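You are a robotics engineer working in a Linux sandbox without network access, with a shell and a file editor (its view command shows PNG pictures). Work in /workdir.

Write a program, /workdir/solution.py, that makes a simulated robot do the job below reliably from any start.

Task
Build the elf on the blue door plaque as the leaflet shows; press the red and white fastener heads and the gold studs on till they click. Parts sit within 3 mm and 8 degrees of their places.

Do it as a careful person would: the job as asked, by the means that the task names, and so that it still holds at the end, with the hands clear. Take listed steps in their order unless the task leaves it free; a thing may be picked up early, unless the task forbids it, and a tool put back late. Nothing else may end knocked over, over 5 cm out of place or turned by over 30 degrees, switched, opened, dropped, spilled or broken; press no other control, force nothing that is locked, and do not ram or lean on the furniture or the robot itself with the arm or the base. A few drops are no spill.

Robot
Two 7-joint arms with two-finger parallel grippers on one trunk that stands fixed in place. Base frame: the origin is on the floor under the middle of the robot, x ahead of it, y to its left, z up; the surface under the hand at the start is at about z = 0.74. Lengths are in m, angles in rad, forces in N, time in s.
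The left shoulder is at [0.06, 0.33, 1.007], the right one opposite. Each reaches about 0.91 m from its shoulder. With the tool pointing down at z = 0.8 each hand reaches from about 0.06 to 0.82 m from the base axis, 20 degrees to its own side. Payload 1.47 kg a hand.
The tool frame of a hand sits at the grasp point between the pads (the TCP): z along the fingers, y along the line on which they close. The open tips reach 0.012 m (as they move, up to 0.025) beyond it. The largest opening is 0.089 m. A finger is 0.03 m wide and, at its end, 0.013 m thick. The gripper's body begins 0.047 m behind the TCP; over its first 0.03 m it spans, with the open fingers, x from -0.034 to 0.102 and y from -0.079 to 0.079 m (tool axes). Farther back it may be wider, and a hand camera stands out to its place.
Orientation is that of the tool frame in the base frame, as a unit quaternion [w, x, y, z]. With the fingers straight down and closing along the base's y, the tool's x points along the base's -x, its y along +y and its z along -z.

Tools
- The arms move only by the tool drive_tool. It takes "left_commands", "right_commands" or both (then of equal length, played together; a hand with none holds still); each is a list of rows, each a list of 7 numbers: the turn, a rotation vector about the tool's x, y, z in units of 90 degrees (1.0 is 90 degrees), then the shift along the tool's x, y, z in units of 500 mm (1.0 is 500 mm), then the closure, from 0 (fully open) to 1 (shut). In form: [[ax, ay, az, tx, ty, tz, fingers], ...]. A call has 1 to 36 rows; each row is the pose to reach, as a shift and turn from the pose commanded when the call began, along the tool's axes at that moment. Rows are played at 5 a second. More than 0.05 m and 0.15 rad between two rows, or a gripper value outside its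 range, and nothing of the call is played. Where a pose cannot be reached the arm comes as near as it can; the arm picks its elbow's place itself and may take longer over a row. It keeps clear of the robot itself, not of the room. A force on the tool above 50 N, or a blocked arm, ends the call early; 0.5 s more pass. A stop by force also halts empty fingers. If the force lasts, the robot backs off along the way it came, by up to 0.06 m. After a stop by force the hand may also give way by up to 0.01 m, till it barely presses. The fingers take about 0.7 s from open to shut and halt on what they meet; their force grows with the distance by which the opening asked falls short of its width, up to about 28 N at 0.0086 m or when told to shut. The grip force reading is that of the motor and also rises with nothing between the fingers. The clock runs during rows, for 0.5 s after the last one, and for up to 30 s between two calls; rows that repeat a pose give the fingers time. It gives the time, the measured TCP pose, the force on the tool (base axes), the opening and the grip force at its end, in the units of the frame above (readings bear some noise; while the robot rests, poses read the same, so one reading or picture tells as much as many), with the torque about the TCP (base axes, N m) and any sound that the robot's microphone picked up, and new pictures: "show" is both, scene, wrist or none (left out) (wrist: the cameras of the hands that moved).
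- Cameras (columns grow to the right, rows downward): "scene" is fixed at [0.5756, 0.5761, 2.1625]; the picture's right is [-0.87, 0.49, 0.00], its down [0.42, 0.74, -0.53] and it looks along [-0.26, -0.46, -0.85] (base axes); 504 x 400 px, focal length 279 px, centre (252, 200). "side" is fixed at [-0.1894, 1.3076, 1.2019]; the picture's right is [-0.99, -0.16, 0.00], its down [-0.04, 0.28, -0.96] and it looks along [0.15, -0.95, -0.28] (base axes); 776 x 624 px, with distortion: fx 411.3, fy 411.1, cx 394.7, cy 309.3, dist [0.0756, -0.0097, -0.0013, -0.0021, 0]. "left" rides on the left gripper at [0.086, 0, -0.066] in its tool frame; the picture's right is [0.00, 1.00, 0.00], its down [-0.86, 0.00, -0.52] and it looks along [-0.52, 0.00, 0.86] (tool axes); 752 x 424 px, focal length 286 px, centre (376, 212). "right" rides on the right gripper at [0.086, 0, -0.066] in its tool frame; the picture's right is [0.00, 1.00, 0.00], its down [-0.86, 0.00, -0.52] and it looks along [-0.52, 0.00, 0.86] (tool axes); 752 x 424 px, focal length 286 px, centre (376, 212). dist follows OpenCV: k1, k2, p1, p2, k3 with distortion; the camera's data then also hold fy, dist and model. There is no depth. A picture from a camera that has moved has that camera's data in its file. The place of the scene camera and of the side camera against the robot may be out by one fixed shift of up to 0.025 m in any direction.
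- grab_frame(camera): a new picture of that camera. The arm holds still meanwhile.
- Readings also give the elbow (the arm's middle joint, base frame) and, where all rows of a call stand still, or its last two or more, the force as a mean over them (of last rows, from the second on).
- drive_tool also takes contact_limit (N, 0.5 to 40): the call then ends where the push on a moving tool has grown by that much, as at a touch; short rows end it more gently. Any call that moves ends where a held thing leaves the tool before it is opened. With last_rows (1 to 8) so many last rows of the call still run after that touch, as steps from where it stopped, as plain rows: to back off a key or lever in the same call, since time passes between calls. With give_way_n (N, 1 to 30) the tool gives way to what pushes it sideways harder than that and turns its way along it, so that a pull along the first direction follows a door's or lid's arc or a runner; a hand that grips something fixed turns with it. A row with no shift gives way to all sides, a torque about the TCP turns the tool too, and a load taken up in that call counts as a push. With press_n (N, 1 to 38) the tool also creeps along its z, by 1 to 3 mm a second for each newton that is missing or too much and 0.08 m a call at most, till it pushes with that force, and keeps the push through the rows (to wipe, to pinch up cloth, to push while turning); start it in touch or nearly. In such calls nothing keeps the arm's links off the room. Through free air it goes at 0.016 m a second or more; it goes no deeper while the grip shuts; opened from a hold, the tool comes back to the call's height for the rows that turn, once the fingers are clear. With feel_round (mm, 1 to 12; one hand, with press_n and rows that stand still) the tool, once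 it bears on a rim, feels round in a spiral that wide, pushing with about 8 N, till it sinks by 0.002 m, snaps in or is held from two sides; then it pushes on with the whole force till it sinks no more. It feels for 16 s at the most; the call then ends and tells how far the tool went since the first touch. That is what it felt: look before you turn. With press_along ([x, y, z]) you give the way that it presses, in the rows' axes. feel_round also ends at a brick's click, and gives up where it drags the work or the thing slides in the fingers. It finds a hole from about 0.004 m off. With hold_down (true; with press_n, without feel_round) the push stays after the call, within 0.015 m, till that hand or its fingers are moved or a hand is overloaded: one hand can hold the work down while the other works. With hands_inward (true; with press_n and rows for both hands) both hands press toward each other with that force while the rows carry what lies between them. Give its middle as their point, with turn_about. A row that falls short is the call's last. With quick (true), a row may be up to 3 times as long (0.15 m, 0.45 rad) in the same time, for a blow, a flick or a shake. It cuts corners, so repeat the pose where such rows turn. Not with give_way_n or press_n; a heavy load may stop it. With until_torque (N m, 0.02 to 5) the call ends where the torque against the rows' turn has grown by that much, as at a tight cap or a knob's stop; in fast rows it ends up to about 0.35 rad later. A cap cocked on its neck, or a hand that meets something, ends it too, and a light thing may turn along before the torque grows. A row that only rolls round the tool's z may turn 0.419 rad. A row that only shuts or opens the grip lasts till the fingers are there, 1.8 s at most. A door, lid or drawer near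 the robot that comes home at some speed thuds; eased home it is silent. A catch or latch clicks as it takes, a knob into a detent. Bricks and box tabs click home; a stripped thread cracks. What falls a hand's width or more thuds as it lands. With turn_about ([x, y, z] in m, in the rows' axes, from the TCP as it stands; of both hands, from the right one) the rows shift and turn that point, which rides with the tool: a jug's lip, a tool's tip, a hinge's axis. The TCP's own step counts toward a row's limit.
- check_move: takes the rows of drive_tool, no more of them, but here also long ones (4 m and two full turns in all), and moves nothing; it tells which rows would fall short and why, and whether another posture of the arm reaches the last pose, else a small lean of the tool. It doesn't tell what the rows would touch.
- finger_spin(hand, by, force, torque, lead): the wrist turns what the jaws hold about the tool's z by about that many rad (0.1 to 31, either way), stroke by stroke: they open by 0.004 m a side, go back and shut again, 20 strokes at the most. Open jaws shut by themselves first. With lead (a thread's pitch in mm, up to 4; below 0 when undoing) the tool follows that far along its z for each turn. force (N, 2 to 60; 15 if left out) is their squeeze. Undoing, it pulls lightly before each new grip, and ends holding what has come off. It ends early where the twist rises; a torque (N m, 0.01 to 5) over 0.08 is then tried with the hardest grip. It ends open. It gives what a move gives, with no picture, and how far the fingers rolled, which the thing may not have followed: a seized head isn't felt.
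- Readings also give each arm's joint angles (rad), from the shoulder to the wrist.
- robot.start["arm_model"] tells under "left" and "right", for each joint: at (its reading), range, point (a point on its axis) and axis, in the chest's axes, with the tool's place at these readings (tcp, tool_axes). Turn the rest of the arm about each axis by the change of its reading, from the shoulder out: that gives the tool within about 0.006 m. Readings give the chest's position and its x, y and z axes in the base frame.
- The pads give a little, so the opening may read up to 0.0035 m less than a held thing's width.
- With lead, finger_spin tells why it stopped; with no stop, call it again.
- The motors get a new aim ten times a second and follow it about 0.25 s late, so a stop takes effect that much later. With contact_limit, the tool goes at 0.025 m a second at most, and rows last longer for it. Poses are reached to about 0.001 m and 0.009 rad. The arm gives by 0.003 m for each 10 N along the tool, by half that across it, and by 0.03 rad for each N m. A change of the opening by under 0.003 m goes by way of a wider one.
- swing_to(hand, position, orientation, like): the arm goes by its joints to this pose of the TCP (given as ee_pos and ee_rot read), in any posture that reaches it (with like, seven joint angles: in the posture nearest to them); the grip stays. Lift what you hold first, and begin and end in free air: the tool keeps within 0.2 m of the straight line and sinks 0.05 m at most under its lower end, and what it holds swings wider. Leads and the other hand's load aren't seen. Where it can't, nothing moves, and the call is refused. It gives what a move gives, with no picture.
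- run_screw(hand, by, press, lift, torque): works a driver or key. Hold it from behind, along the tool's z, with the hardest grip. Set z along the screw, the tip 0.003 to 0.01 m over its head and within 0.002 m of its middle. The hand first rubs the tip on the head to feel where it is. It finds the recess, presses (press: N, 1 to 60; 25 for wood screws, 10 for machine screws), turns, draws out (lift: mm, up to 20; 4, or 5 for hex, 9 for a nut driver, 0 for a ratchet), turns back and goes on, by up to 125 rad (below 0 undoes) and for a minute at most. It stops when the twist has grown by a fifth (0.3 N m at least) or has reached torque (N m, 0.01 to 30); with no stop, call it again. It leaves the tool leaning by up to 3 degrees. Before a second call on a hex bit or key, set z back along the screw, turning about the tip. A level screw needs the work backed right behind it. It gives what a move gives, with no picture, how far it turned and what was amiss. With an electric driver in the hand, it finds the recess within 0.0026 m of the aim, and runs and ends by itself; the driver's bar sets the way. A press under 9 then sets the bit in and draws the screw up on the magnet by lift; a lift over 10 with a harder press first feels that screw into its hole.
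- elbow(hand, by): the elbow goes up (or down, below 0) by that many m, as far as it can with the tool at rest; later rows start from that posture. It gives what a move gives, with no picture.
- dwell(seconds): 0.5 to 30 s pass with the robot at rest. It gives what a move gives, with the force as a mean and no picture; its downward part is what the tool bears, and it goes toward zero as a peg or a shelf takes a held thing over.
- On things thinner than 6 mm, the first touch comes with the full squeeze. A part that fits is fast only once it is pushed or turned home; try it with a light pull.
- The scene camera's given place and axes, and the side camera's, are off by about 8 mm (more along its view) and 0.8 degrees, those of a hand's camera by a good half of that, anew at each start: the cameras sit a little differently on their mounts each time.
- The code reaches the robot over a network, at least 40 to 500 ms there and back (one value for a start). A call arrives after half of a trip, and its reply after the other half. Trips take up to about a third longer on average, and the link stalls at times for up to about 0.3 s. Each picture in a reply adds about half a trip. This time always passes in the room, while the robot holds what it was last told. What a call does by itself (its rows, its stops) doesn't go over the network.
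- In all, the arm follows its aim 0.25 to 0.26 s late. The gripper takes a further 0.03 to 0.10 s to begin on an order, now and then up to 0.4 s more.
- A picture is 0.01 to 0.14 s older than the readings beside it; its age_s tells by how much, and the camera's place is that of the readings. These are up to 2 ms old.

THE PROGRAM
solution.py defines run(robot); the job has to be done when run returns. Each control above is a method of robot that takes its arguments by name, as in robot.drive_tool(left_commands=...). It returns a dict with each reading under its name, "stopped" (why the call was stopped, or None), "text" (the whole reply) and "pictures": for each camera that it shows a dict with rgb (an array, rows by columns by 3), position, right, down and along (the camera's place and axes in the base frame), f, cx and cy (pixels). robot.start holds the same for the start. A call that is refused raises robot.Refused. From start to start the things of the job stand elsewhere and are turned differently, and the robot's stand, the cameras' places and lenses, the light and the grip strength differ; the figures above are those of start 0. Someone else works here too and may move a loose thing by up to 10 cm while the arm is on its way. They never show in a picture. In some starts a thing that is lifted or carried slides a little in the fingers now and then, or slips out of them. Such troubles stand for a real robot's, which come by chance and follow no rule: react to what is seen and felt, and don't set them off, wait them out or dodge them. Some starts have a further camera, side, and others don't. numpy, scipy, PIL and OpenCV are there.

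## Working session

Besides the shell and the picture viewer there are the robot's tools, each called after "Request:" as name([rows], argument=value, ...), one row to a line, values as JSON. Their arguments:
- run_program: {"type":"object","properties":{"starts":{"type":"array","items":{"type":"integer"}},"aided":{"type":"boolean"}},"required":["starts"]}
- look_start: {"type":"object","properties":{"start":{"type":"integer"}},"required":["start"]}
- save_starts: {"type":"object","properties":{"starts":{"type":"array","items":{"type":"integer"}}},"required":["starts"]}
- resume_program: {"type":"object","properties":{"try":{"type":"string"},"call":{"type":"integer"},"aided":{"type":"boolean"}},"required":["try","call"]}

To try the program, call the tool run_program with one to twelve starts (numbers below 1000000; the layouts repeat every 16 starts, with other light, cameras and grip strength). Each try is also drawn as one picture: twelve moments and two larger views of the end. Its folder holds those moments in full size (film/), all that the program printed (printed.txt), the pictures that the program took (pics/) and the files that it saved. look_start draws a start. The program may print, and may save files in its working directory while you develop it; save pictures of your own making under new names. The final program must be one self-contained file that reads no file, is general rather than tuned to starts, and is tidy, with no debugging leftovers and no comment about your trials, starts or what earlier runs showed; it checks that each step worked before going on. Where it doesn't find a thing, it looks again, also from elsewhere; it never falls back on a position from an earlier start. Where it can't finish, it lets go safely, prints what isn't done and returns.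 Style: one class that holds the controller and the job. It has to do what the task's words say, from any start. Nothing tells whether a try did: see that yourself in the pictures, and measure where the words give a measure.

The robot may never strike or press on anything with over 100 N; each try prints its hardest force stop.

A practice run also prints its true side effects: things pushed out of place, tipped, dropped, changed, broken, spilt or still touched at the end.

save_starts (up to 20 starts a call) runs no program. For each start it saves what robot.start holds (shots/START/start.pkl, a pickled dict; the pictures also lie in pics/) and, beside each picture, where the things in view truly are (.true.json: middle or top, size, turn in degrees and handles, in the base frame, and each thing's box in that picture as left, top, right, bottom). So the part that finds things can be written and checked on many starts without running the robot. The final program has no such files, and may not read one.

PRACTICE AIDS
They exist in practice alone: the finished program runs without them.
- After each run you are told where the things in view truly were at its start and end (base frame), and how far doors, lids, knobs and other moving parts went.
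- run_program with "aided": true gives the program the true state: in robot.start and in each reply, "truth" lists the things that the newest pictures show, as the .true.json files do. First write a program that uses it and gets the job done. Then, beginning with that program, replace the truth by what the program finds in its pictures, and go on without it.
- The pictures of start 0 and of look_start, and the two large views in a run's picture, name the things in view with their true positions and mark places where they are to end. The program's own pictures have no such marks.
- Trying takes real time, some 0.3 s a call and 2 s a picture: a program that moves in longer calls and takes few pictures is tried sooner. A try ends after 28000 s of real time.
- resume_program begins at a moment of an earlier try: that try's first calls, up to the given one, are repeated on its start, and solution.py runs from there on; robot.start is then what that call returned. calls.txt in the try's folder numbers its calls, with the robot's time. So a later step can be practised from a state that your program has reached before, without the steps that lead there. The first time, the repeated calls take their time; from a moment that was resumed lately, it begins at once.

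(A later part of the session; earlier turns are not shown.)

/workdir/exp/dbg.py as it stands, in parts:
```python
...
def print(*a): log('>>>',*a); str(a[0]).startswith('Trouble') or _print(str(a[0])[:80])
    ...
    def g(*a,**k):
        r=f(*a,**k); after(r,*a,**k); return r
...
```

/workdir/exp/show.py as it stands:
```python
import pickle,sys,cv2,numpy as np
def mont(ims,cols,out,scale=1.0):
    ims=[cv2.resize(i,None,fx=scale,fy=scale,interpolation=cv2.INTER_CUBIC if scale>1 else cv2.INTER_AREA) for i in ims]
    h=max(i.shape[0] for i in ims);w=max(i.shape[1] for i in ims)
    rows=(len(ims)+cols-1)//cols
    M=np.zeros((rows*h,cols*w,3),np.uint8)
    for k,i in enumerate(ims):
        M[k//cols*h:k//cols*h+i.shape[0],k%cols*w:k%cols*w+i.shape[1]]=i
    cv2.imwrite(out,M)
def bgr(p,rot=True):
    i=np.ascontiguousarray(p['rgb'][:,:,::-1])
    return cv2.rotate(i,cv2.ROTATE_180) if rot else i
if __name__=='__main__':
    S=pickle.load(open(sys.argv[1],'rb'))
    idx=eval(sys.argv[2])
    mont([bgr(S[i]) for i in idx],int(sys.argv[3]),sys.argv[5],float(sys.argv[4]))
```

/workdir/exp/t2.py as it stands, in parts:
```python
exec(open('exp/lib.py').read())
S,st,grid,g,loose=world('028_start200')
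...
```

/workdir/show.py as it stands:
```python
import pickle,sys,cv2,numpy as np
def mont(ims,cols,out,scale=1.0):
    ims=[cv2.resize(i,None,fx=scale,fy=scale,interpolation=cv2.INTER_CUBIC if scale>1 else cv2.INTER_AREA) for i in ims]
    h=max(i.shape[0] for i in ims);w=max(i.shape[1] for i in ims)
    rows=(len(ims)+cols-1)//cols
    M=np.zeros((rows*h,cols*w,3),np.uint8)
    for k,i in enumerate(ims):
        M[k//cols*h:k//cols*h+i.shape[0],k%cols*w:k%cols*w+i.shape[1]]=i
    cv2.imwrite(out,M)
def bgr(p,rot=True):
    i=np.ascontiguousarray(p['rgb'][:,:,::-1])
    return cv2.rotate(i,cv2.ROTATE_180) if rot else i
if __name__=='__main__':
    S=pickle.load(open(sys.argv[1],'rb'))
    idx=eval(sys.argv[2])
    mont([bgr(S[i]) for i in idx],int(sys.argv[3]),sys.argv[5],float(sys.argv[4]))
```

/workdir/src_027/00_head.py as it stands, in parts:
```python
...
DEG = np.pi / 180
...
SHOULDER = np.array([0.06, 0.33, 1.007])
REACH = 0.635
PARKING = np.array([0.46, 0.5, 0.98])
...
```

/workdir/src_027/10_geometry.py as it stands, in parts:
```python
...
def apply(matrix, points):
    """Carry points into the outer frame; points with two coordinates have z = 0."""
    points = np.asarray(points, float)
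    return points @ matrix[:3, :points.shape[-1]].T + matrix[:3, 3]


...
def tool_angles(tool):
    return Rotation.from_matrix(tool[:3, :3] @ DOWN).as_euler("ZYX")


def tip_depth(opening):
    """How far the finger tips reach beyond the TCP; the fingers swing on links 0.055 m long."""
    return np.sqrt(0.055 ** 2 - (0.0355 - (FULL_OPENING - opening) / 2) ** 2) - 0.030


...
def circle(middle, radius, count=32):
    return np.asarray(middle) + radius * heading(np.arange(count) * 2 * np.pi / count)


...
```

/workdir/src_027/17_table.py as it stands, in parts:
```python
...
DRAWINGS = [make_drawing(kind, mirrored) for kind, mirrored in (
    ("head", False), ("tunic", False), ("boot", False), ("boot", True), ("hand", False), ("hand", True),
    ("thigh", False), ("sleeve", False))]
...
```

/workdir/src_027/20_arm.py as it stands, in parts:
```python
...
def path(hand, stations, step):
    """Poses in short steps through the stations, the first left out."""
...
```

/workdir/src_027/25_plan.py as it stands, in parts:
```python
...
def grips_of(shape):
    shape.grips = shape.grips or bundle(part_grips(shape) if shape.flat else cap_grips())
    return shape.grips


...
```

```bash
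cd /workdir; cat exp/ed.py; cat src/20_arm.py | sed -n 1,80p; ./py exp/gs.py; sed -i 's/^REACH = 0.635/REACH = 0.644/' src/00_head.py; python3 build.py; ./py exp/t2.py
```

```text
def sub(f,a,b):
    s=open('/workdir/src/'+f).read(); assert s.count(a)==1,(f,s.count(a),a); open('/workdir/src/'+f,'w').write(s.replace(a,b))


# ---------------------------------------------------------------- the arms

def outward(hand, places):
    """The yaw that has the camera on the side away from the shoulder; the wrist's last joint is centred there."""
    places = np.asarray(places)
    return np.arctan2(places[..., 1] - SIDE[hand] * SHOULDER[1], places[..., 0] - SHOULDER[0]) + np.pi


def unwound_angles(hand, tool):
    """Yaw, tilt and roll, with the yaw inside the range of the wrist's last joint."""
    angles, middle = tool_angles(tool), outward(hand, tool[:3, 3])
    angles[0] = middle + wrap(angles[0] - middle)
    return angles


def path(hand, stations, step):
    """Poses in short steps through the stations, the first left out."""
    poses = []
    for start, end in zip(stations, stations[1:]):
        angles, turn = unwound_angles(hand, start), unwound_angles(hand, end) - unwound_angles(hand, start)
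        shift = end[:3, 3] - start[:3, 3]
        count = int(np.ceil(max(np.linalg.norm(shift) / step, np.linalg.norm(turn) / 0.13) - 1e-6))
        poses += [pose(tool_turn(*(angles + share * turn)), start[:3, 3] + share * shift)
                  for share in np.arange(1, count + 1) / max(count, 1)]
    return poses or [stations[-1]]


def row_for(start, target, closure):
    six = as_six(inv(start) @ target)
    return [*(six[3:] / (np.pi / 2)).tolist(), *(six[:3] / 0.5).tolist(), closure]


def arm_shape(hand, tools):
    """How the arm stands at these tool poses with its elbow up: shoulder to wrist, the wrist's bend and its twist."""
    along = tools[..., :3, 2]
    flange = tools[..., :3, 3] - 0.247 * along - SHOULDER * (1, SIDE[hand], 1)
    forearm = unit(flange)
    for _ in range(3):
        across = unit(forearm - along * (forearm * along).sum(-1, keepdims=True))
        wrist = flange - 0.076 * across
        span = np.linalg.norm(wrist, axis=-1)
        droop = np.arccos(np.clip((0.3512 ** 2 + span ** 2 - 0.2977 ** 2) / (2 * 0.3512 * span), -1, 1))
        slope = (np.arcsin(wrist[..., 2] / span) - droop - 12.75 * DEG)[..., None]
        level = unit(wrist[..., :2])
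        forearm = np.concatenate([level * np.cos(slope), np.sin(slope)], -1)
    above = np.concatenate([-level * np.sin(slope), np.cos(slope)], -1)
    bend = np.arccos((forearm * along).sum(-1))
    # A tool that points above the forearm's line gets there only by way of the straight wrist.
    bend = np.where(-(along * above).sum(-1) < -0.5 * np.sin(bend), -bend, bend)
    twist = np.arctan2((across * tools[..., :3, 1]).sum(-1), (across * tools[..., :3, 0]).sum(-1))
    return Record(span=span, bend=bend, twist=twist, bearing=np.arctan2(level[..., 1], level[..., 0]))


def strain(hand, tools):
    """0 for a pose that the arm takes with ease, rising to 1 at its limits."""
    arm = arm_shape(hand, tools)
    yaw = wrap(np.arctan2(-tools[..., 0, 1], tools[..., 1, 1]) - outward(hand, tools[..., :3, 3]))
    return np.max([(arm.span - 0.60) / (REACH - 0.60), (0.24 - arm.span) / 0.04, (0.9 - arm.bend) / 0.62,
                   (np.maximum(abs(arm.twist), abs(yaw)) - 2.0) / 0.7, (-SIDE[hand] * arm.bearing - 0.6) / 0.45,
                   np.zeros_like(yaw)], 0)


def clear_of_table(tool, load=None):
    """The pose raised as far as needed for the hand and its load to pass over all that lies on the table."""
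    lowest = apply(tool, np.vstack([at_height(box((0, 0), (PAD_HALF, 0.02)), 0.025), GRIPPER_SKIN]))[:, 2].min()
    if load:
        lowest = min(lowest, apply(tool @ load.pose, load.shape.bottom)[:, 2].min())
    return raised(tool, max(CLEAR_Z - lowest, 0))


def route(hand, start, end, load, leaflet):
    """Poses through free air, bowed toward the shoulder or turned down where the straight way would be awkward."""
    direct = path(hand, (start, end), 0.045)
    halfway = direct[(len(direct) - 1) // 2]
    inward = np.r_[heading(outward(hand, halfway[:3, 3])), 0]
    ways = []
    for pull, droop in product((0, 0.04, 0.08, 0.14, 0.2), (0, 0.3, 0.6)) if len(direct) > 2 else [(0, 0)]:
        bow = pose(tool_turn(*tool_angles(halfway) - (0, droop, 0)), halfway[:3, 3] + pull * inward)
('boot', 22, 3) {'ok': 3}
('boot', 22, 4) {'ok': 7}
('boot', 32, 3) {'slip': 1}
('boot', 32, 4) {'slip': 1}
('boot', 33, 4) {'ok': 1, 'slip': 1}
('boot', 36, 3) {'ok': 3, 'slip': 1}
('boot', 36, 4) {'ok': 40, 'slip': 1, 'moved': 1, 'nohold': 1}
('boot', 40, 4) {'ok': 4}
('boot', 42, 3) {'ok': 2, 'nohold': 4}
('boot', 42, 4) {'ok': 4, 'slip': 1, 'moved': 3}
('boot', 58, 4) {'ok': 11}
('cap', 0, 0) {'ok': 193, 'other': 4, 'slip': 5, 'nohold': 3}
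('face-down sleeve', 28, 4) {'ok': 10}
('hand', 27, 3) {'ok': 11}
('hand', 27, 4) {'ok': 16}
('hand', 28, 3) {'ok': 3}
('hand', 28, 4) {'ok': 2, 'slip': 1}
('hand', 30, 3) {'ok': 14}
('hand', 30, 4) {'ok': 1, 'nohold': 2}
('hand', 32, 3) {'ok': 3}
('hand', 34, 4) {'ok': 3}
('hand', 72, 3) {'ok': 15}
('hand', 72, 4) {'ok': 3}
('head', 12, 8) {'moved': 1, 'ok': 2, 'slip': 7, 'nohold': 1}
('head', 12, 9) {'ok': 30, 'nohold': 2, 'slip': 1}
('sleeve', 28, 3) {'ok': 7, 'slip': 1}
('sleeve', 28, 4) {'ok': 62, 'slip': 1, 'other': 1, 'moved': 1}
('sleeve', 61, 3) {'ok': 4, 'other': 1}
('sleeve', 61, 4) {'ok': 18}
('thigh', 34, 4) {'ok': 41, 'slip': 1, 'nohold': 2}
('thigh', 64, 4) {'ok': 44, 'other': 1, 'moved': 2}
('tunic', 14, 6) {'ok': 10}
('tunic', 14, 7) {'ok': 19}
('tunic', 18, 6) {'ok': 3, 'moved': 1}
('tunic', 18, 7) {'ok': 4}
025_start118 boot 41.5 4.4 t 30.0 [67.0, 29.6, 0.3] slip [(41.7, 0.8, 1.8), (41.7, 0.8, 2.2)] None
025_start118 boot 35.6 4.4 t 15.0 [43.5, 15.0, 0.4] slip [(36.3, 0.3, 0.0), (36.3, 0.3, 0.5)] 36.3
025_start123 hand 29.9 4.4 t 15.0 [93.6, 15.7, 1.4] nohold [(27.0, -0.2, 0.4), (25.9, -0.2, 2.4)] None
025_start127 hand 29.7 4.4 t 55.0 [67.1, 51.9, -15.6] nohold [(25.5, 0.5, 1.0), (36.4, 0.5, -0.3)] None
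026_start128 sleeve 27.8 4.4 t -20.0 [172.2, -20.2, 0.8] slip [(26.1, 1.0, 2.7), (25.7, 1.0, 4.3)] None
026_start129 hand 27.6 4.4 t 45.0 [-158.1, 50.5, 0.1] slip [(27.4, 0.6, 0.2), (27.4, 0.6, 0.4)] 27.4
026_start141 boot 41.5 3.0 t 15.0 [102.8, 23.1, -14.6] nohold [(41.1, 0.7, 2.8), (19.3, 0.7, 9.7)] None
027_start118 thigh 34.2 4.4 t 15.0 [-80.6, 15.2, 0.1] slip [(34.4, 0.3, 0.1), (34.4, 0.3, -0.9)] 34.4
027_start141 sleeve 28.0 3.0 t 0.0 [-146.0, -0.2, -1.5] slip [(28.2, -0.9, 0.0), (28.2, -0.9, -0.9)] 28.2
027_start141 thigh 33.8 4.4 t 15.0 [177.6, 14.6, 0.0] nohold [(30.1, 0.5, 2.4), (41.2, 0.5, -0.2)] None
027_start141 thigh 33.8 4.4 t 15.0 [177.7, 14.7, -0.1] nohold [(30.9, 0.1, 2.1), (0.2, 0.1, 6.7)] None
027_start141 boot 41.5 3.0 t 15.0 [102.7, 23.2, -15.1] nohold [(37.4, -0.2, 4.4), (48.5, -0.2, 0.1)] None
028_start202 boot 41.5 3.0 t 15.0 [128.7, 15.0, -0.0] nohold [(41.4, -0.5, 0.0), (0.1, -0.5, 1.3)] None
028_start205 boot 41.5 3.0 t 15.0 [102.4, 22.5, -14.5] nohold [(37.8, 0.3, 3.9), (49.1, 0.3, 0.3)] None
028_start205 boot 32.4 3.0 t -20.0 [-126.2, -14.3, 16.3] slip [(31.5, 0.9, -0.2), (31.5, 0.9, -0.9)] 31.5
028_start206 boot 35.9 3.0 t 0.0 [-87.0, 5.9, -0.2] slip [(36.9, 0.4, 0.0), (36.9, 0.4, 0.2)] 36.9
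028_start207 boot 35.9 4.4 t 30.0 [69.5, 29.2, -0.2] nohold [(33.0, 0.6, 4.6), (0.2, 0.6, 7.2)] None
028_start207 boot 32.2 4.4 t 30.0 [77.3, 29.6, -0.4] slip [(32.0, 0.2, 2.2), (32.0, 0.2, 1.6)] 31.4
028_start207 boot 32.6 4.4 t 30.0 [-158.0, 30.7, -0.5] slip [(32.7, 0.2, 1.9), (32.7, 0.2, 3.3)] 25.1
2285 lines
(0.8706, -0.0663, 0.7455) 21816 reach 663 corners 33 skin 31 all 18
[(array([-135.22,   60.16]), np.float64(0.72), np.float64(4.0)), (array([-135.22,   60.16]), np.float64(0.72), np.float64(5.0)), (array([-135.22,   60.16]), np.float64(0.72), np.float64(5.0)), (array([-135.22,   49.85]), np.float64(0.83), np.float64(4.0))]
[(array([-165.,   40.]), np.float64(0.93), np.float64(-1.4)), (array([180.,  40.]), np.float64(0.99), np.float64(-1.4)), (array([-150.,   40.]), np.float64(0.91), np.float64(-1.4)), (array([-165.,   40.]), np.float64(0.92), np.float64(-0.6))]
3.14031564877238
(0.8804, -0.0634, 0.7455) 21816 reach 435 corners 10 skin 10 all 3
[(array([179.91,  49.85]), np.float64(0.97), np.float64(5.0)), (array([179.91,  49.85]), np.float64(0.98), np.float64(5.0)), (array([179.91,  49.85]), np.float64(0.98), np.float64(4.0)), (array([179.91,  40.11]), np.float64(1.18), np.float64(2.5))]
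[(array([165.,  60.]), np.float64(0.98), np.float64(-0.5)), (array([180.,  60.]), np.float64(0.93), np.float64(-0.5)), (array([-15., -60.]), np.float64(0.98), np.float64(-0.5)), (array([180.,  50.]), np.float64(0.98), np.float64(-0.5))]
4.032291873316161
(0.885, -0.0575, 0.7455) 21816 reach 269 corners 5 skin 5 all 0
[(array([-165.01,   60.16]), np.float64(1.8), np.float64(4.0)), (array([14.9 , -9.74]), np.float64(3.15), np.float64(3.0)), (array([14.9 , -9.74]), np.float64(3.19), np.float64(3.0)), (array([ 0.  , -9.74]), np.float64(3.21), np.float64(3.0))]
[(array([180.,  60.]), np.float64(0.95), np.float64(-0.5)), (array([180.,  50.]), np.float64(0.96), np.float64(-0.5)), (array([180.,  60.]), np.float64(0.95), np.float64(-0.0)), (array([180.,  60.]), np.float64(0.96), np.float64(0.5))]
inf
```

```bash
cd /workdir; grep -n -A7 "w 15.0" runs/028_start200/log.txt | cut -c1-190 | head -50; grep -h -A4 "PLAN.* w 15.0" runs/02[1-7]*/log.txt | grep -E "squeeze|held|Trouble" | cut -c1-120 | head -30; cat exp/dbg.py | head -80
```

```text
181:[87|797] PLAN red fastener head right 5.6 w 15.0 ov 3.5 [-165.   40.    0.] -> rest [557.  132.6 761. ] 0 [-60.  40.   0.] 
182-[88|803]  last 0.83 [ 0.   0.2 -0. ] [-0.   0.1  0. ]
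183-[88|809]   squeeze 12.0 -> 13.7 F 4 dt 1.2 dz -0.2 [-0.4  0.2]  [0.5 0.2 0.7]
184-[88|810]   drive [] err [-0.4  0.  -0.6] w 0.0 stopped in row 1 (right hand): the held thing left the tool; the commanded pose is now the measured one 
185-[88|810]   squeeze 0.0 -> 0.0 F 23 dt 1.3 dz -0.2 [-0.4  0.2]  [ 0.7 -0.3  0.5]
186-[88|811]   squeeze 22.0 -> 22.2 F 0 dt 1.2 dz -0.2 [-0.4  0.2]  [-0.1 -0.4 -0.3]
187-[88|811] >>> Trouble: the fingers have no proper hold of the red fastener head.
188-[90|816]  plaque [-0.  -0.3  0.2  0.1]
--
232:[108|982] PLAN red fastener head right 12.8 w 15.0 ov 3.5 [-120.   50.   15.] -> rest [767.  -17.4 761. ] 0 [-90.  50.  15.] 
233-[109|987]  last 0.84 [-0.1  0.3 -0. ] [0.1 0.1 0. ]
234-[109|993]   squeeze 12.0 -> 11.9 F 1 dt 1.2 dz -0.7 [-0.4 -0.4]  [-0.1 -0.5  0.5]
235-[109|994]   squeeze 0.0 -> 0.0 F 22 dt 1.2 dz -0.7 [-0.4 -0.4]  [ 0.3  1.1 -0.9]
236-[109|995]   squeeze 22.0 -> 21.9 F 0 dt 1.3 dz -0.7 [-0.4 -0.4]  [ 0.  -0.1  0.2]
237-[109|995] >>> Trouble: the fingers have no proper hold of the red fastener head.
238-[111|1001]  plaque [ 0.3 -0.3  0.1  0.2]
239-[111|1001] round [880.1 -63.9 749. ] hea0.99 red0.94
[77|744]  held w 13.9 [0.1 0.  0.2]
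[134|1504]  held w 15.9 [-0.3  0.  -0.3]
[142|1617]  held w 15.6 [-0.  0.  0.]
[145|1667]  held w 14.2 [0.3 0.  0.1]
[148|1718]  held w 15.0 [-0.1  0.  -0.6]
[151|1750]  held w 14.8 [-0.2  0.   0. ]
[154|1795]  held w 15.3 [-0.3  0.   0.1]
[157|1829]  held w 15.1 [0.  0.  0.2]
[157|1838] >>> Trouble: the gold stud doesn't come to lie as it should.
[162|1890]  held w 15.7 [-0.   0.   0.6]
[165|1939]  held w 16.3 [ 0.   0.  -0.2]
[168|1987]  held w 16.1 [-0.5  0.   0.5]
[171|2034]  held w 15.2 [0.2 0.  0.2]
[174|2082]  held w 14.7 [0. 0. 0.]
[177|2130]  held w 14.5 [-0.6  0.   0.8]
[177|2138] >>> Trouble: the gold stud doesn't come to lie as it should.
[182|2196]  held w 11.8 [0.5 0.  0. ]
[185|2243]  held w 12.2 [-0.1  0.   0.4]
[188|2291]  held w 11.9 [-0.2  0.  -0.2]
[191|2338]  held w 11.6 [-0.1  0.  -0.4]
[194|2383]  held w 12.3 [1.  0.  0.3]
[197|2427]  held w 12.4 [-0.2  0.  -0.6]
[197|2436] >>> Trouble: the gold stud doesn't come to lie as it should.
[202|2497]  held w 11.7 [ 0.3  0.  -0.6]
[205|2544]  held w 12.5 [ 0.1  0.  -0.8]
[208|2589]  held w 11.7 [ 0.   0.  -0.4]
[211|2638]  held w 11.6 [-0.4  0.  -0.1]
[214|2685]  held w 12.0 [-0.4  0.   0.1]
[217|2733]  held w 12.1 [0.1 0.  0.5]
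[217|2742] >>> Trouble: the gold stud doesn't come to lie as it should.
import pickle, time, traceback
np.set_printoptions(precision=1,suppress=True,linewidth=200)
K6=np.array([1e3,1e3,1e3,57.3,57.3,57.3])
def extra(r): return [l for l in r['text'].split('\n') if l and not l.startswith(('t:','left_','right_','chest','truth','right joints','left joints','stops so far'))]
B=[None]; LIMIT=[3000]
LOG=open('log.txt','w'); _print=print
def log(*a): _print('[%d|%.0f]'%(len(B[0].shots),B[0].reply['t']),*a,flush=True,file=LOG)
def print(*a): log('>>>',*a); str(a[0]).startswith('Trouble') or _print(str(a[0])[:80])
def light(t): return Record(name=t.shape.name,pose=t.pose,score=t.score)
def wrapf(name,after):
    f=globals()[name]
    def g(*a,**k):
        r=f(*a,**k); after(r,*a,**k); return r
    globals()[name]=g
def note(**k): B[0].notes.append(dict(n=len(B[0].shots),**k))
def d6(a,b): return as_six(inv(a)@b)*K6
def _lc(r,view,thing,at):
    now=refit([view],thing.shape,at,4*MM,.3*MM,.01,.1); note(what='last',name=thing.shape.name,pose=at,fit=r)
    log(' last %.2f'%now.score,(now.pose-at)[:3,3]*1e3,None if r is None else (r-at)[:3,3]*1e3)
wrapf('last_check',_lc)
def _ml(r,view,load):
    e=view.tool@load.pose; note(what='load',name=load.shape.name,pose=e,fit=r); m=(*load.shape.middle,0,1); log(' load %.2f'%refit([view],load.shape,r,1e-5,1e-5,1e-4,1e-4).score,(inv(view.tool)@(r-e)@m)[:3]*1e3,d6(e,r)[3:])
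wrapf('measure_load',_ml)
wrapf('refine_plaque',lambda r,v,g: log(' plaque',None if r is g else d6(g,r)[[0,1,2,5]]))
def _sits(r,views,shape,seat):
    f=refit(views,shape,seat,4*MM,4*MM,.1,.1); note(what='sits',name=shape.name,pose=seat,fit=f.pose); log(' sits',shape.name,bool(r),'%.2f'%f.score,d6(seat,f.pose))
wrapf('sits',_sits)
def _lo(f,views,thing,relief): note(what='cap',name=thing.shape.name,pose=thing.pose,fit=f.pose); log(' cap',thing.shape.kind,'%.2f'%f.score,place_of(f)*1e3,'%.0f'%(slope_of(f.pose)/DEG),[cap_colour(cap_tones(v,place_of(f))) for v in views])
wrapf('locate_cap',_lo)
class X(ElfBuilder):
    def __init__(s,r): super().__init__(r); s.shots=[]; s.notes=[]; s.tag=''; B[0]=s
    def look(s,h):
        r=s.robot.grab_frame(camera=h); v=s.view_from(h,r['pictures'][h]); w=Record(**vars(v)); w.tag=s.tag; w.gain=s.gain[h].copy(); w.shift=s.shift[h].copy(); w.rgb=None; w.free=None; w.truth=r.get('truth'); w.t=s.reply['t']; s.shots.append(w); return v
    def save(s): pickle.dump(s.shots,open('shots.pkl','wb')); pickle.dump(dict(mount=s.mount,shift=s.shift,gain=s.gain,plaque=s.plaque,leaflet=s.leaflet,notes=s.notes,ground=None if s.ground is None else np.uint8(np.round((s.ground-TABLE_Z)*1e3)),corner=s.grid and s.grid.corner),open('state.pkl','wb'))
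    def say(s,h,tag='',T=None):
        e='' if T is None else 'err %s'%((s.tool(h)[:3,3]-T[:3,3])*1e3)
        log(tag,e,'w %.1f'%(s.width(h)*1e3),(s.reply['stopped'] or '')[:(17 if 'contact' in (s.reply['stopped'] or '') else 200)],[l[:150] for l in extra(s.reply) if l!=s.reply['stopped']][:3] or '')
    def drive(s,h,poses,opening=None,**o):
        r=super().drive(h,poses,opening,**o)
        if not r or extra(s.reply) or 'give_way_n' in o and o['give_way_n']<10: s.say(h,'  drive %s'%list(o.values()),poses[-1])
        return r
    def head_for(s,h,T,o=None):
        j=s.joints(h); a=s.tool(h); r=super().head_for(h,T,o); k=s.joints(h)
        if j[5]*k[5]<0: log('FLIP',h,j,k,a[:3,3]*1e3,tool_angles(a)/DEG,T[:3,3]*1e3,tool_angles(T)/DEG)
        return r
    def swing(s,h,T): j=s.joints(h); r=super().swing(h,T); log('SWING',h,j,s.joints(h) if r else 'REFUSED',s.tool(h)[:3,3]*1e3); return r
    def survey(s):
        super().survey(); log('survey',as_six(s.plaque)*K6,' '.join('%s%.2f'%(t.shape.name[:3],t.score) for t in s.loose)); note(what='survey',loose=[light(t) for t in s.loose]); return True
    def inspect(s,h,t):
        s.tag='inspect'; r=super().inspect(h,t)
        if t.shape.flat: log('inspect',t.shape.name,'%.2f'%r.score,place_of(r)*1e3,'slope %.0f'%(slope_of(r.pose)/DEG)); note(what='part',name=t.shape.name,pose=t.pose,fit=r.pose)
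        return r
    def plan(s,t,seats,most=3):
        t0=time.time(); m=super().plan(t,seats,most)
        if most and m.cost==np.inf: note(what='inf',thing=light(t),loose=[light(x) for x in s.loose if x is not t],seated=[x.name for x in chain(*s.steps) if x.done],plaque=s.plaque)
        if most: log('PLAN',t.shape.name,m.hand,'%.1f'%m.cost,'w %.1f ov %.1f'%(m.width*1e3,m.overlap*1e3),tool_angles(m.source@m.grip)/DEG,'->',m.place.seat.name.split(' at the ')[-1] if m.place.seat else 'rest %s %.0f'%(m.place.pose[:3,3]*1e3,slope_of(m.place.pose)/DEG),tool_angles(m.place.pose@m.grip)/DEG,'lift %.1f'%(m.place.lift*1e3) if m.place.seat and t.shape.flat else '')
        return m
    def pick_up(s,t,m): s.tag='pick'; super().pick_up(t,m); log(' held w %.1f'%(s.width(m.hand)*1e3),(s.load.pose-inv(m.grip))[:3,3]*1e3)
    def reach_down(s,h,t,m):
        r=super().reach_down(h,t,m); s.err=as_six(inv(r[0]@m.grip)@s.tool(h))*K6; s.dz=(s.tool(h)-r[0]@m.grip)[2,3]*1e3; s.st=bool(s.reply['stopped']); return r
    def set_opening(s,h,o):
        t=s.reply['t']; super().set_opening(h,o)
        if s.tag=='pick' and not s.load: log('  squeeze %.1f -> %.1f F %.0f dt %.1f dz %.1f'%(o*1e3,s.width(h)*1e3,s.reply[h+'_gripper_force'],s.reply['t']-t,s.dz),s.err[:2],'touch'*s.st,np.array(s.reply[h+'_force']))
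    def put_on(s,p): s.tag='hover'; super().put_on(p)
    def track_plaque(s,v):
        p=s.plaque; super().track_plaque(v)
        if p is not s.plaque: log('PLAQUE MOVED',d6(p,s.plaque))
    def look_round(s,p,turn=0.): s.tag='round'; super().look_round(p,turn); log('round',p*1e3,' '.join('%s%.2f'%(t.shape.name[:3],t.score) for t in s.loose if t.shape.flat or t.score>.7)); note(what='round',loose=[light(t) for t in s.loose])
    def press_home(s,seat):
        s.tag='press'; seat.perched=False; T=plan_press(s.relief(),s.plaque@seat.pose); e=s.rise
        def r(h):
            if h==T[0] and s.tool(h)[2,3]<T[1][2,3]+8e-3: log('PRESSED',seat.name,s.clicked(),(s.tool(h)-T[1])[:3,3]*1e3,tool_angles(T[1])/DEG)
            e(h)
        s.rise=r
        try: super().press_home(seat)
        finally: del s.rise
    def advance(s,x):
        if s.reply['t']>LIMIT[0]: log('TIME CAP'); raise SystemExit
        return super().advance(x)
    def check_seats(s,x): s.tag='check'; super().check_seats(x)
```

```bash
cd /workdir; cat > exp/t3.py <<'E'
exec(open('exp/lib.py').read())
ims=[]
for nm in ('boot','hand'):
  d=[x for x in DRAWINGS if x.name==nm][0]; G=grips_of(d)
  im=np.full((700,600,3),255,np.uint8); P=lambda p:np.int32(np.round(np.asarray(p)[...,:2]*(6000,-6000)+(300,350)))
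  cv2.polylines(im,[P(d.outline)],True,(0,0,0),2); cv2.circle(im,tuple(P(d.middle)),4,(255,0,0),-1); cv2.circle(im,(300,350),3,(0,0,255),-1)
  seen={}
  for T,w,o,c in zip(G.tools,G.widths,G.overlaps,G.costs):
    a=tool_angles(T)/DEG; k=(round(a[0])%180,round(w*1e3))
    if abs(a[1]-15)<1 and (k not in seen or c<seen[k][0]): seen[k]=(c,T,w)
  for k,(c,T,w) in sorted(seen.items()):
    p=apply(T,np.array([(-.012,-w/2,tip_depth(w)),(-.012,w/2,tip_depth(w))])); cv2.line(im,tuple(P(p[0])),tuple(P(p[1])),(0,150,0),1); cv2.putText(im,'%d'%k[1],tuple(P(p[0])),0,.45,(200,0,0)); print(nm,k,round(c,1))
  ims.append(im)
cv2.imwrite('v/g.png',np.hstack(ims)[...,::-1])
E
./py exp/t3.py | tr '\n' ';'
```

```text
boot (40, 42) 0.9;boot (50, 42) 1.1;boot (60, 41) 2.2;boot (60, 42) 1.7;boot (70, 58) 1.5;boot (80, 33) 1.3;boot (80, 58) 1.7;boot (90, 33) 1.2;boot (90, 36) 1.2;boot (90, 39) 1.8;boot (90, 56) 3.4;boot (90, 57) 2.0;boot (100, 33) 1.4;boot (100, 36) 0.8;boot (100, 39) 1.5;boot (110, 32) 1.0;boot (110, 33) 2.7;boot (110, 40) 1.6;boot (120, 32) 3.0;boot (120, 40) 1.3;boot (130, 40) 1.2;boot (150, 43) 1.1;boot (160, 20) 3.4;boot (160, 42) 1.7;hand (70, 23) 1.9;hand (70, 30) 3.5;hand (80, 23) 2.1;hand (90, 23) 3.1;hand (100, 27) 2.1;hand (100, 32) 2.3;hand (100, 45) 1.6;hand (110, 26) 2.0;hand (110, 27) 0.8;hand (110, 32) 2.1;hand (120, 27) 0.9;hand (120, 30) 2.1;hand (120, 32) 1.2;hand (120, 33) 3.3;hand (130, 27) 2.1;hand (130, 28) 1.1;hand (140, 28) 2.7;hand (140, 34) 1.1;hand (140, 56) 2.1;hand (160, 49) 2.1;
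```

View /workdir/v/g.png

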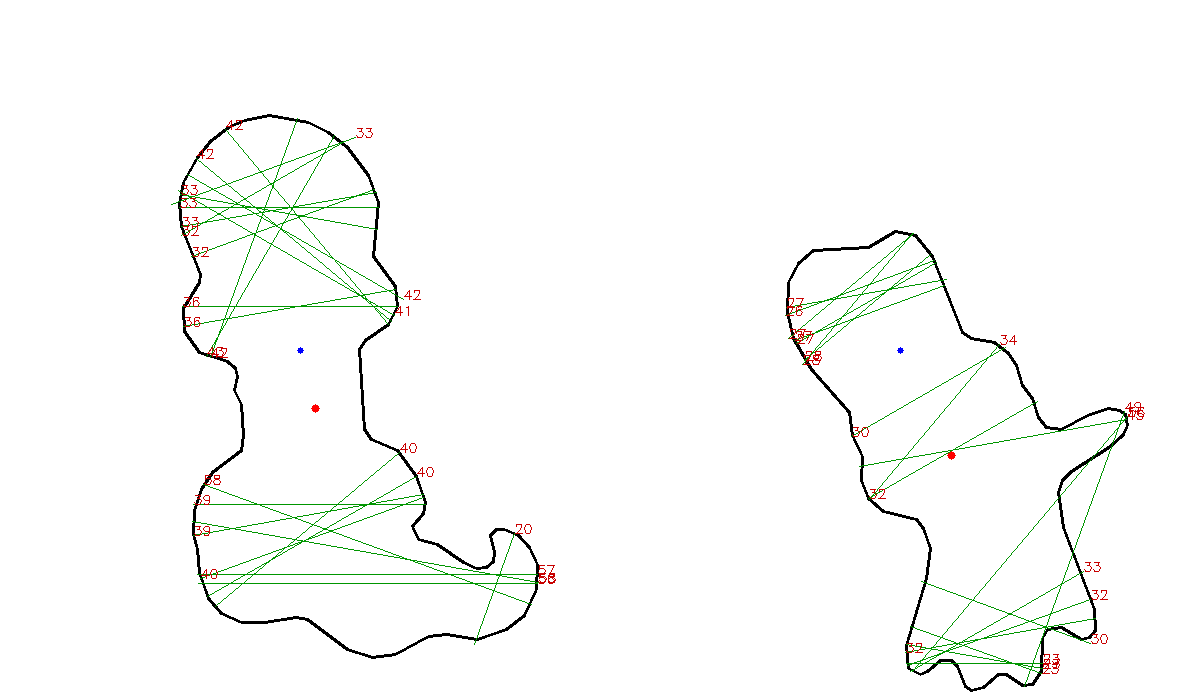

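```bash
cd /workdir; cat > exp/t3.py <<'E'
import sys; sys.path.insert(0,'exp')
from gs import rows
for r in rows:
    if r['k']=='head': print(r['f'][:3],r['f'][9:],r['ov'],'t',r['t'],r['src'][1:],r['o'],r['sq'][-1],r['held'])
E
python3 exp/t3.py; grep -n -B3 -A12 "PLAN head" runs/028_start203/log.txt | cut -c1-170 | head -70
```

```text
025 114 9.0 t 30.0 [29.9, -0.6] ok (12.4, 0.9, -0.8) 12.4
025 115 9.0 t 30.0 [22.8, 3.4] ok (12.2, -0.4, -0.1) 12.2
025 117 9.0 t 65.0 [58.0, 10.6] ok (19.2, -0.4, -0.5) 12.1
025 117 9.0 t 30.0 [30.4, 0.0] ok (12.5, 0.7, 2.4) 12.5
025 118 9.0 t 45.0 [38.9, 4.6] ok (12.6, -0.2, -0.1) 12.6
025 120 9.0 t 55.0 [46.3, 8.2] ok (12.4, -0.4, 0.0) 12.4
025 123 9.0 t 15.0 [6.5, -2.0] ok (12.5, -0.2, 0.1) 12.5
025 124 9.0 t 30.0 [23.9, 3.6] ok (12.6, 1.1, 0.6) 12.6
025 127 9.0 t 65.0 [57.7, 5.0] nohold (18.3, 0.9, -0.2) None
025 127 9.0 t 65.0 [57.9, -5.0] ok (19.2, 0.6, 0.1) 12.7
025 127 9.0 t 15.0 [14.7, 0.0] ok (12.4, -0.0, 0.4) 12.4
026 128 9.0 t 30.0 [27.9, -9.3] ok (12.5, -0.1, -0.3) 12.5
026 129 7.5 t 15.0 [7.8, -0.1] moved (19.3, 0.6, -0.4) None
026 129 9.0 t 15.0 [17.4, -7.1] ok (12.3, 0.7, -0.3) 12.3
026 132 9.0 t 55.0 [48.0, 5.7] ok (19.5, 0.2, 0.0) 12.4
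026 132 9.0 t 30.0 [24.6, -4.4] ok (12.4, 0.5, -0.2) 12.4
026 132 9.0 t 30.0 [29.4, 7.8] ok (12.1, -0.1, 0.3) 12.1
026 141 9.0 t 15.0 [21.2, 6.7] ok (12.4, 0.1, 0.1) 12.4
026 141 7.5 t 15.0 [13.7, 6.9] ok (11.9, -0.2, 0.3) 11.9
026 142 9.0 t 0.0 [-3.8, 8.7] ok (12.4, 0.1, 0.1) 12.4
026 142 7.5 t 15.0 [16.3, -6.7] slip (10.2, 0.1, -0.4) 10.2
026 142 7.5 t 15.0 [14.9, 0.3] slip (9.3, 0.4, 2.8) None
026 142 7.5 t 15.0 [15.0, -0.0] nohold (19.0, -0.2, -0.5) None
026 142 7.5 t 15.0 [14.9, 0.2] slip (12.4, -0.1, -0.4) None
027 129 7.5 t 15.0 [7.8, -0.0] slip (8.9, 0.4, 0.0) None
027 129 9.0 t 15.0 [17.5, -7.0] ok (12.2, 0.5, 0.8) 12.2
027 132 9.0 t 65.0 [57.9, 7.1] ok (19.5, -0.3, -0.1) 12.6
027 132 7.5 t 15.0 [15.0, 0.3] slip (9.3, 0.3, 2.9) None
027 132 7.5 t 15.0 [15.0, 0.5] slip (8.9, 0.6, 3.6) None
027 132 9.0 t 0.0 [0.2, -0.3] ok (12.4, 0.8, -0.4) 12.4
027 137 9.0 t 30.0 [22.7, -1.5] slip (11.8, 1.1, -0.5) None
027 137 9.0 t 15.0 [8.1, 1.9] nohold (18.9, -0.0, -0.3) None
027 137 9.0 t -20.0 [-21.0, -7.4] ok (12.3, -0.1, -0.1) 12.3
027 138 9.0 t 30.0 [31.4, 9.5] ok (12.3, 0.1, -0.1) 12.3
027 142 9.0 t 0.0 [-3.8, 8.6] ok (12.6, -0.0, 0.6) 12.6
028 201 9.0 t 30.0 [22.8, -1.5] ok (12.4, -0.6, 0.6) 12.4
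028 202 9.0 t 30.0 [31.8, 9.9] ok (12.3, -0.7, 0.0) 12.3
028 203 7.5 t 15.0 [6.5, -2.2] slip (9.1, 0.1, 2.7) None
028 203 9.0 t 0.0 [-6.1, -6.0] ok (12.2, 0.4, -0.1) 12.2
028 204 9.0 t 30.0 [23.5, 3.3] ok (12.1, -0.6, 0.1) 12.1
028 205 9.0 t 15.0 [21.3, 7.0] ok (12.4, -0.5, 0.9) 12.4
028 206 9.0 t 0.0 [-3.8, 8.3] ok (12.5, 0.2, 0.2) 12.5
028 207 9.0 t 65.0 [57.6, -5.4] ok (19.3, 0.6, 0.2) 12.4
028 207 7.5 t 15.0 [14.7, -0.1] ok (12.6, -0.4, -0.3) 12.6
240-[110|1185]   drive [1, 6] err [ 0.5 -0.6  2.6] w 13.8  ['heard: snap']
241-[112|1204]  plaque None
242-[112|1204] inspect head 0.93 [672.5 444.6 753.7] slope 9
243:[112|1204] PLAN head left 0.7 w 12.0 ov 7.5 [-78.7   6.5  -2.2] -> head [90.1 15.   0. ] lift 0.5
244-[113|1211]  last 0.94 [ 0.  -0.5  0.1] [-0.  -0.4  0.3]
245-[113|1217]   squeeze 7.0 -> 9.1 F 5 dt 1.4 dz 0.1 [-0.1  0.3]  [0.2 0.6 2.4]
246-[113|1223]   squeeze 0.0 -> 9.1 F 5 dt 5.9 dz 0.1 [-0.1  0.3]  [-0.5  0.5  2.7]
247-[113|1225]   drive [10] err [-0.2 -0.3 -5.8] w 0.0 stopped in row 3 (left hand): the held thing left the tool; the commanded pose is now the measured one 
248-[113|1225] >>> Trouble: the head slipped out of the fingers.
249-[115|1232]  plaque None
250-[115|1232] round [716.5 458.  754. ] hea0.99
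251-[117|1241]  plaque None
252-[117|1241] inspect head 0.97 [673.8 445.1 753.2] slope 9
253:[117|1241] PLAN head left 2.0 w 12.0 ov 9.0 [-47.8  -6.1  -6. ] -> head [120.1   0.    0. ] lift 0.5
254-[118|1248]  last 0.88 [ 0.4 -0.3  0.1] [ 0.3 -0.1  0.3]
255-[118|1254]   squeeze 7.0 -> 12.2 F 21 dt 1.6 dz 0.4 [-0.2 -0.3]  [-0.7  1.5 -0.6]
256-[118|1256]   squeeze 0.0 -> 12.2 F 21 dt 1.2 dz 0.4 [-0.2 -0.3]  [-1.2 -0.1 -0.1]
257-[118|1258]  held w 12.2 [-0.   0.   0.7]
258-[119|1266]  load 0.67 [ 1.4 -0.  -0. ] [0.6 0.2 0.4]
259-[119|1266]  plaque [ 0.4 -0.4  0.3 -0. ]
260-[119|1270]   drive [2, 6] err [ 0.3  0.5 -1.1] w 12.2  
261-[121|1284]  plaque [ 0.3 -0.6  0.4  0.1]
262-[121|1284]  sits head True 0.93 [ 0.1 -0.7 -1.2  0.   0.1  0. ]
263-[121|1288] >>> The elf is built.
264-[121|1288] cpu 305
```

```bash
cd /workdir; cat > exp/t3.py <<'E'
import sys; sys.path.insert(0,'exp')
from gs import rows
import collections
H=collections.defaultdict(collections.Counter)
for r in rows:
    flat='head' not in r['k'].split()[1:] and 'stud' not in r['k']
    if flat and len(r['sq'])>=2 and r['o'] in('ok','slip','other'):
        d=r['sq'][1][0]-r['w']
        if d<4: H[round(d*2)/2][r['o']]+=1
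        if d<-1.2 or 1.8<d<4: print(r['f'],r['k'],r['w'],r['ov'],r['t'],r['sq'][:2],r['o'])
for k in sorted(H): print(k,dict(H[k]))
E
python3 exp/t3.py
```

```text
025_start120 hand 46.2 4.4 15.0 [(45.0, -0.0, 0.1), (45.0, -0.0, 0.5)] ok
026_start128 sleeve 27.8 4.4 -20.0 [(26.1, 1.0, 2.7), (25.7, 1.0, 4.3)] slip
026_start132 boot 21.5 4.4 45.0 [(23.3, -0.1, -0.1), (23.3, -0.1, 0.2)] ok
026_start142 head 12.0 7.5 15.0 [(10.5, 0.1, 0.2), (10.2, 0.1, -0.4)] slip
026_start142 head 12.0 7.5 15.0 [(9.3, 0.4, 3.1), (9.3, 0.4, 2.8)] slip
027_start118 boot 21.5 3.0 30.0 [(23.5, -0.4, 0.8), (23.5, -0.4, 0.6)] ok
027_start129 boot 21.5 4.4 45.0 [(23.4, 0.4, 1.0), (23.4, 0.4, 0.1)] ok
027_start129 head 12.0 7.5 15.0 [(8.9, 0.4, -0.9), (8.9, 0.4, 0.0)] slip
027_start132 boot 21.5 4.4 45.0 [(23.8, 0.6, 0.4), (23.8, 0.6, -0.4)] ok
027_start132 boot 21.5 4.4 45.0 [(23.8, 0.8, -0.7), (23.8, 0.8, -1.0)] ok
027_start132 head 12.0 7.5 15.0 [(9.3, 0.3, 3.4), (9.3, 0.3, 2.9)] slip
027_start132 head 12.0 7.5 15.0 [(8.9, 0.6, 3.3), (8.9, 0.6, 3.6)] slip
027_start137 boot 21.5 3.0 -20.0 [(23.3, 0.3, 0.3), (23.3, 0.3, 0.5)] ok
027_start138 boot 21.5 4.4 45.0 [(23.4, 0.3, 0.4), (23.4, 0.3, -0.8)] ok
027_start141 tunic 18.0 5.5 30.0 [(16.6, 0.1, -0.3), (16.6, 0.1, 0.0)] ok
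028_start203 head 12.0 7.5 15.0 [(9.1, 0.1, 2.4), (9.1, 0.1, 2.7)] slip
-3.0 {'slip': 3}
-2.5 {'slip': 2}
-2.0 {'slip': 2}
-1.5 {'ok': 1}
-1.0 {'ok': 5, 'slip': 1}
-0.5 {'ok': 40}
0.0 {'ok': 123, 'slip': 7, 'other': 2}
0.5 {'ok': 167, 'slip': 2, 'other': 1}
1.0 {'ok': 70, 'slip': 1}
1.5 {'ok': 3}
2.0 {'ok': 5}
2.5 {'ok': 2}
```

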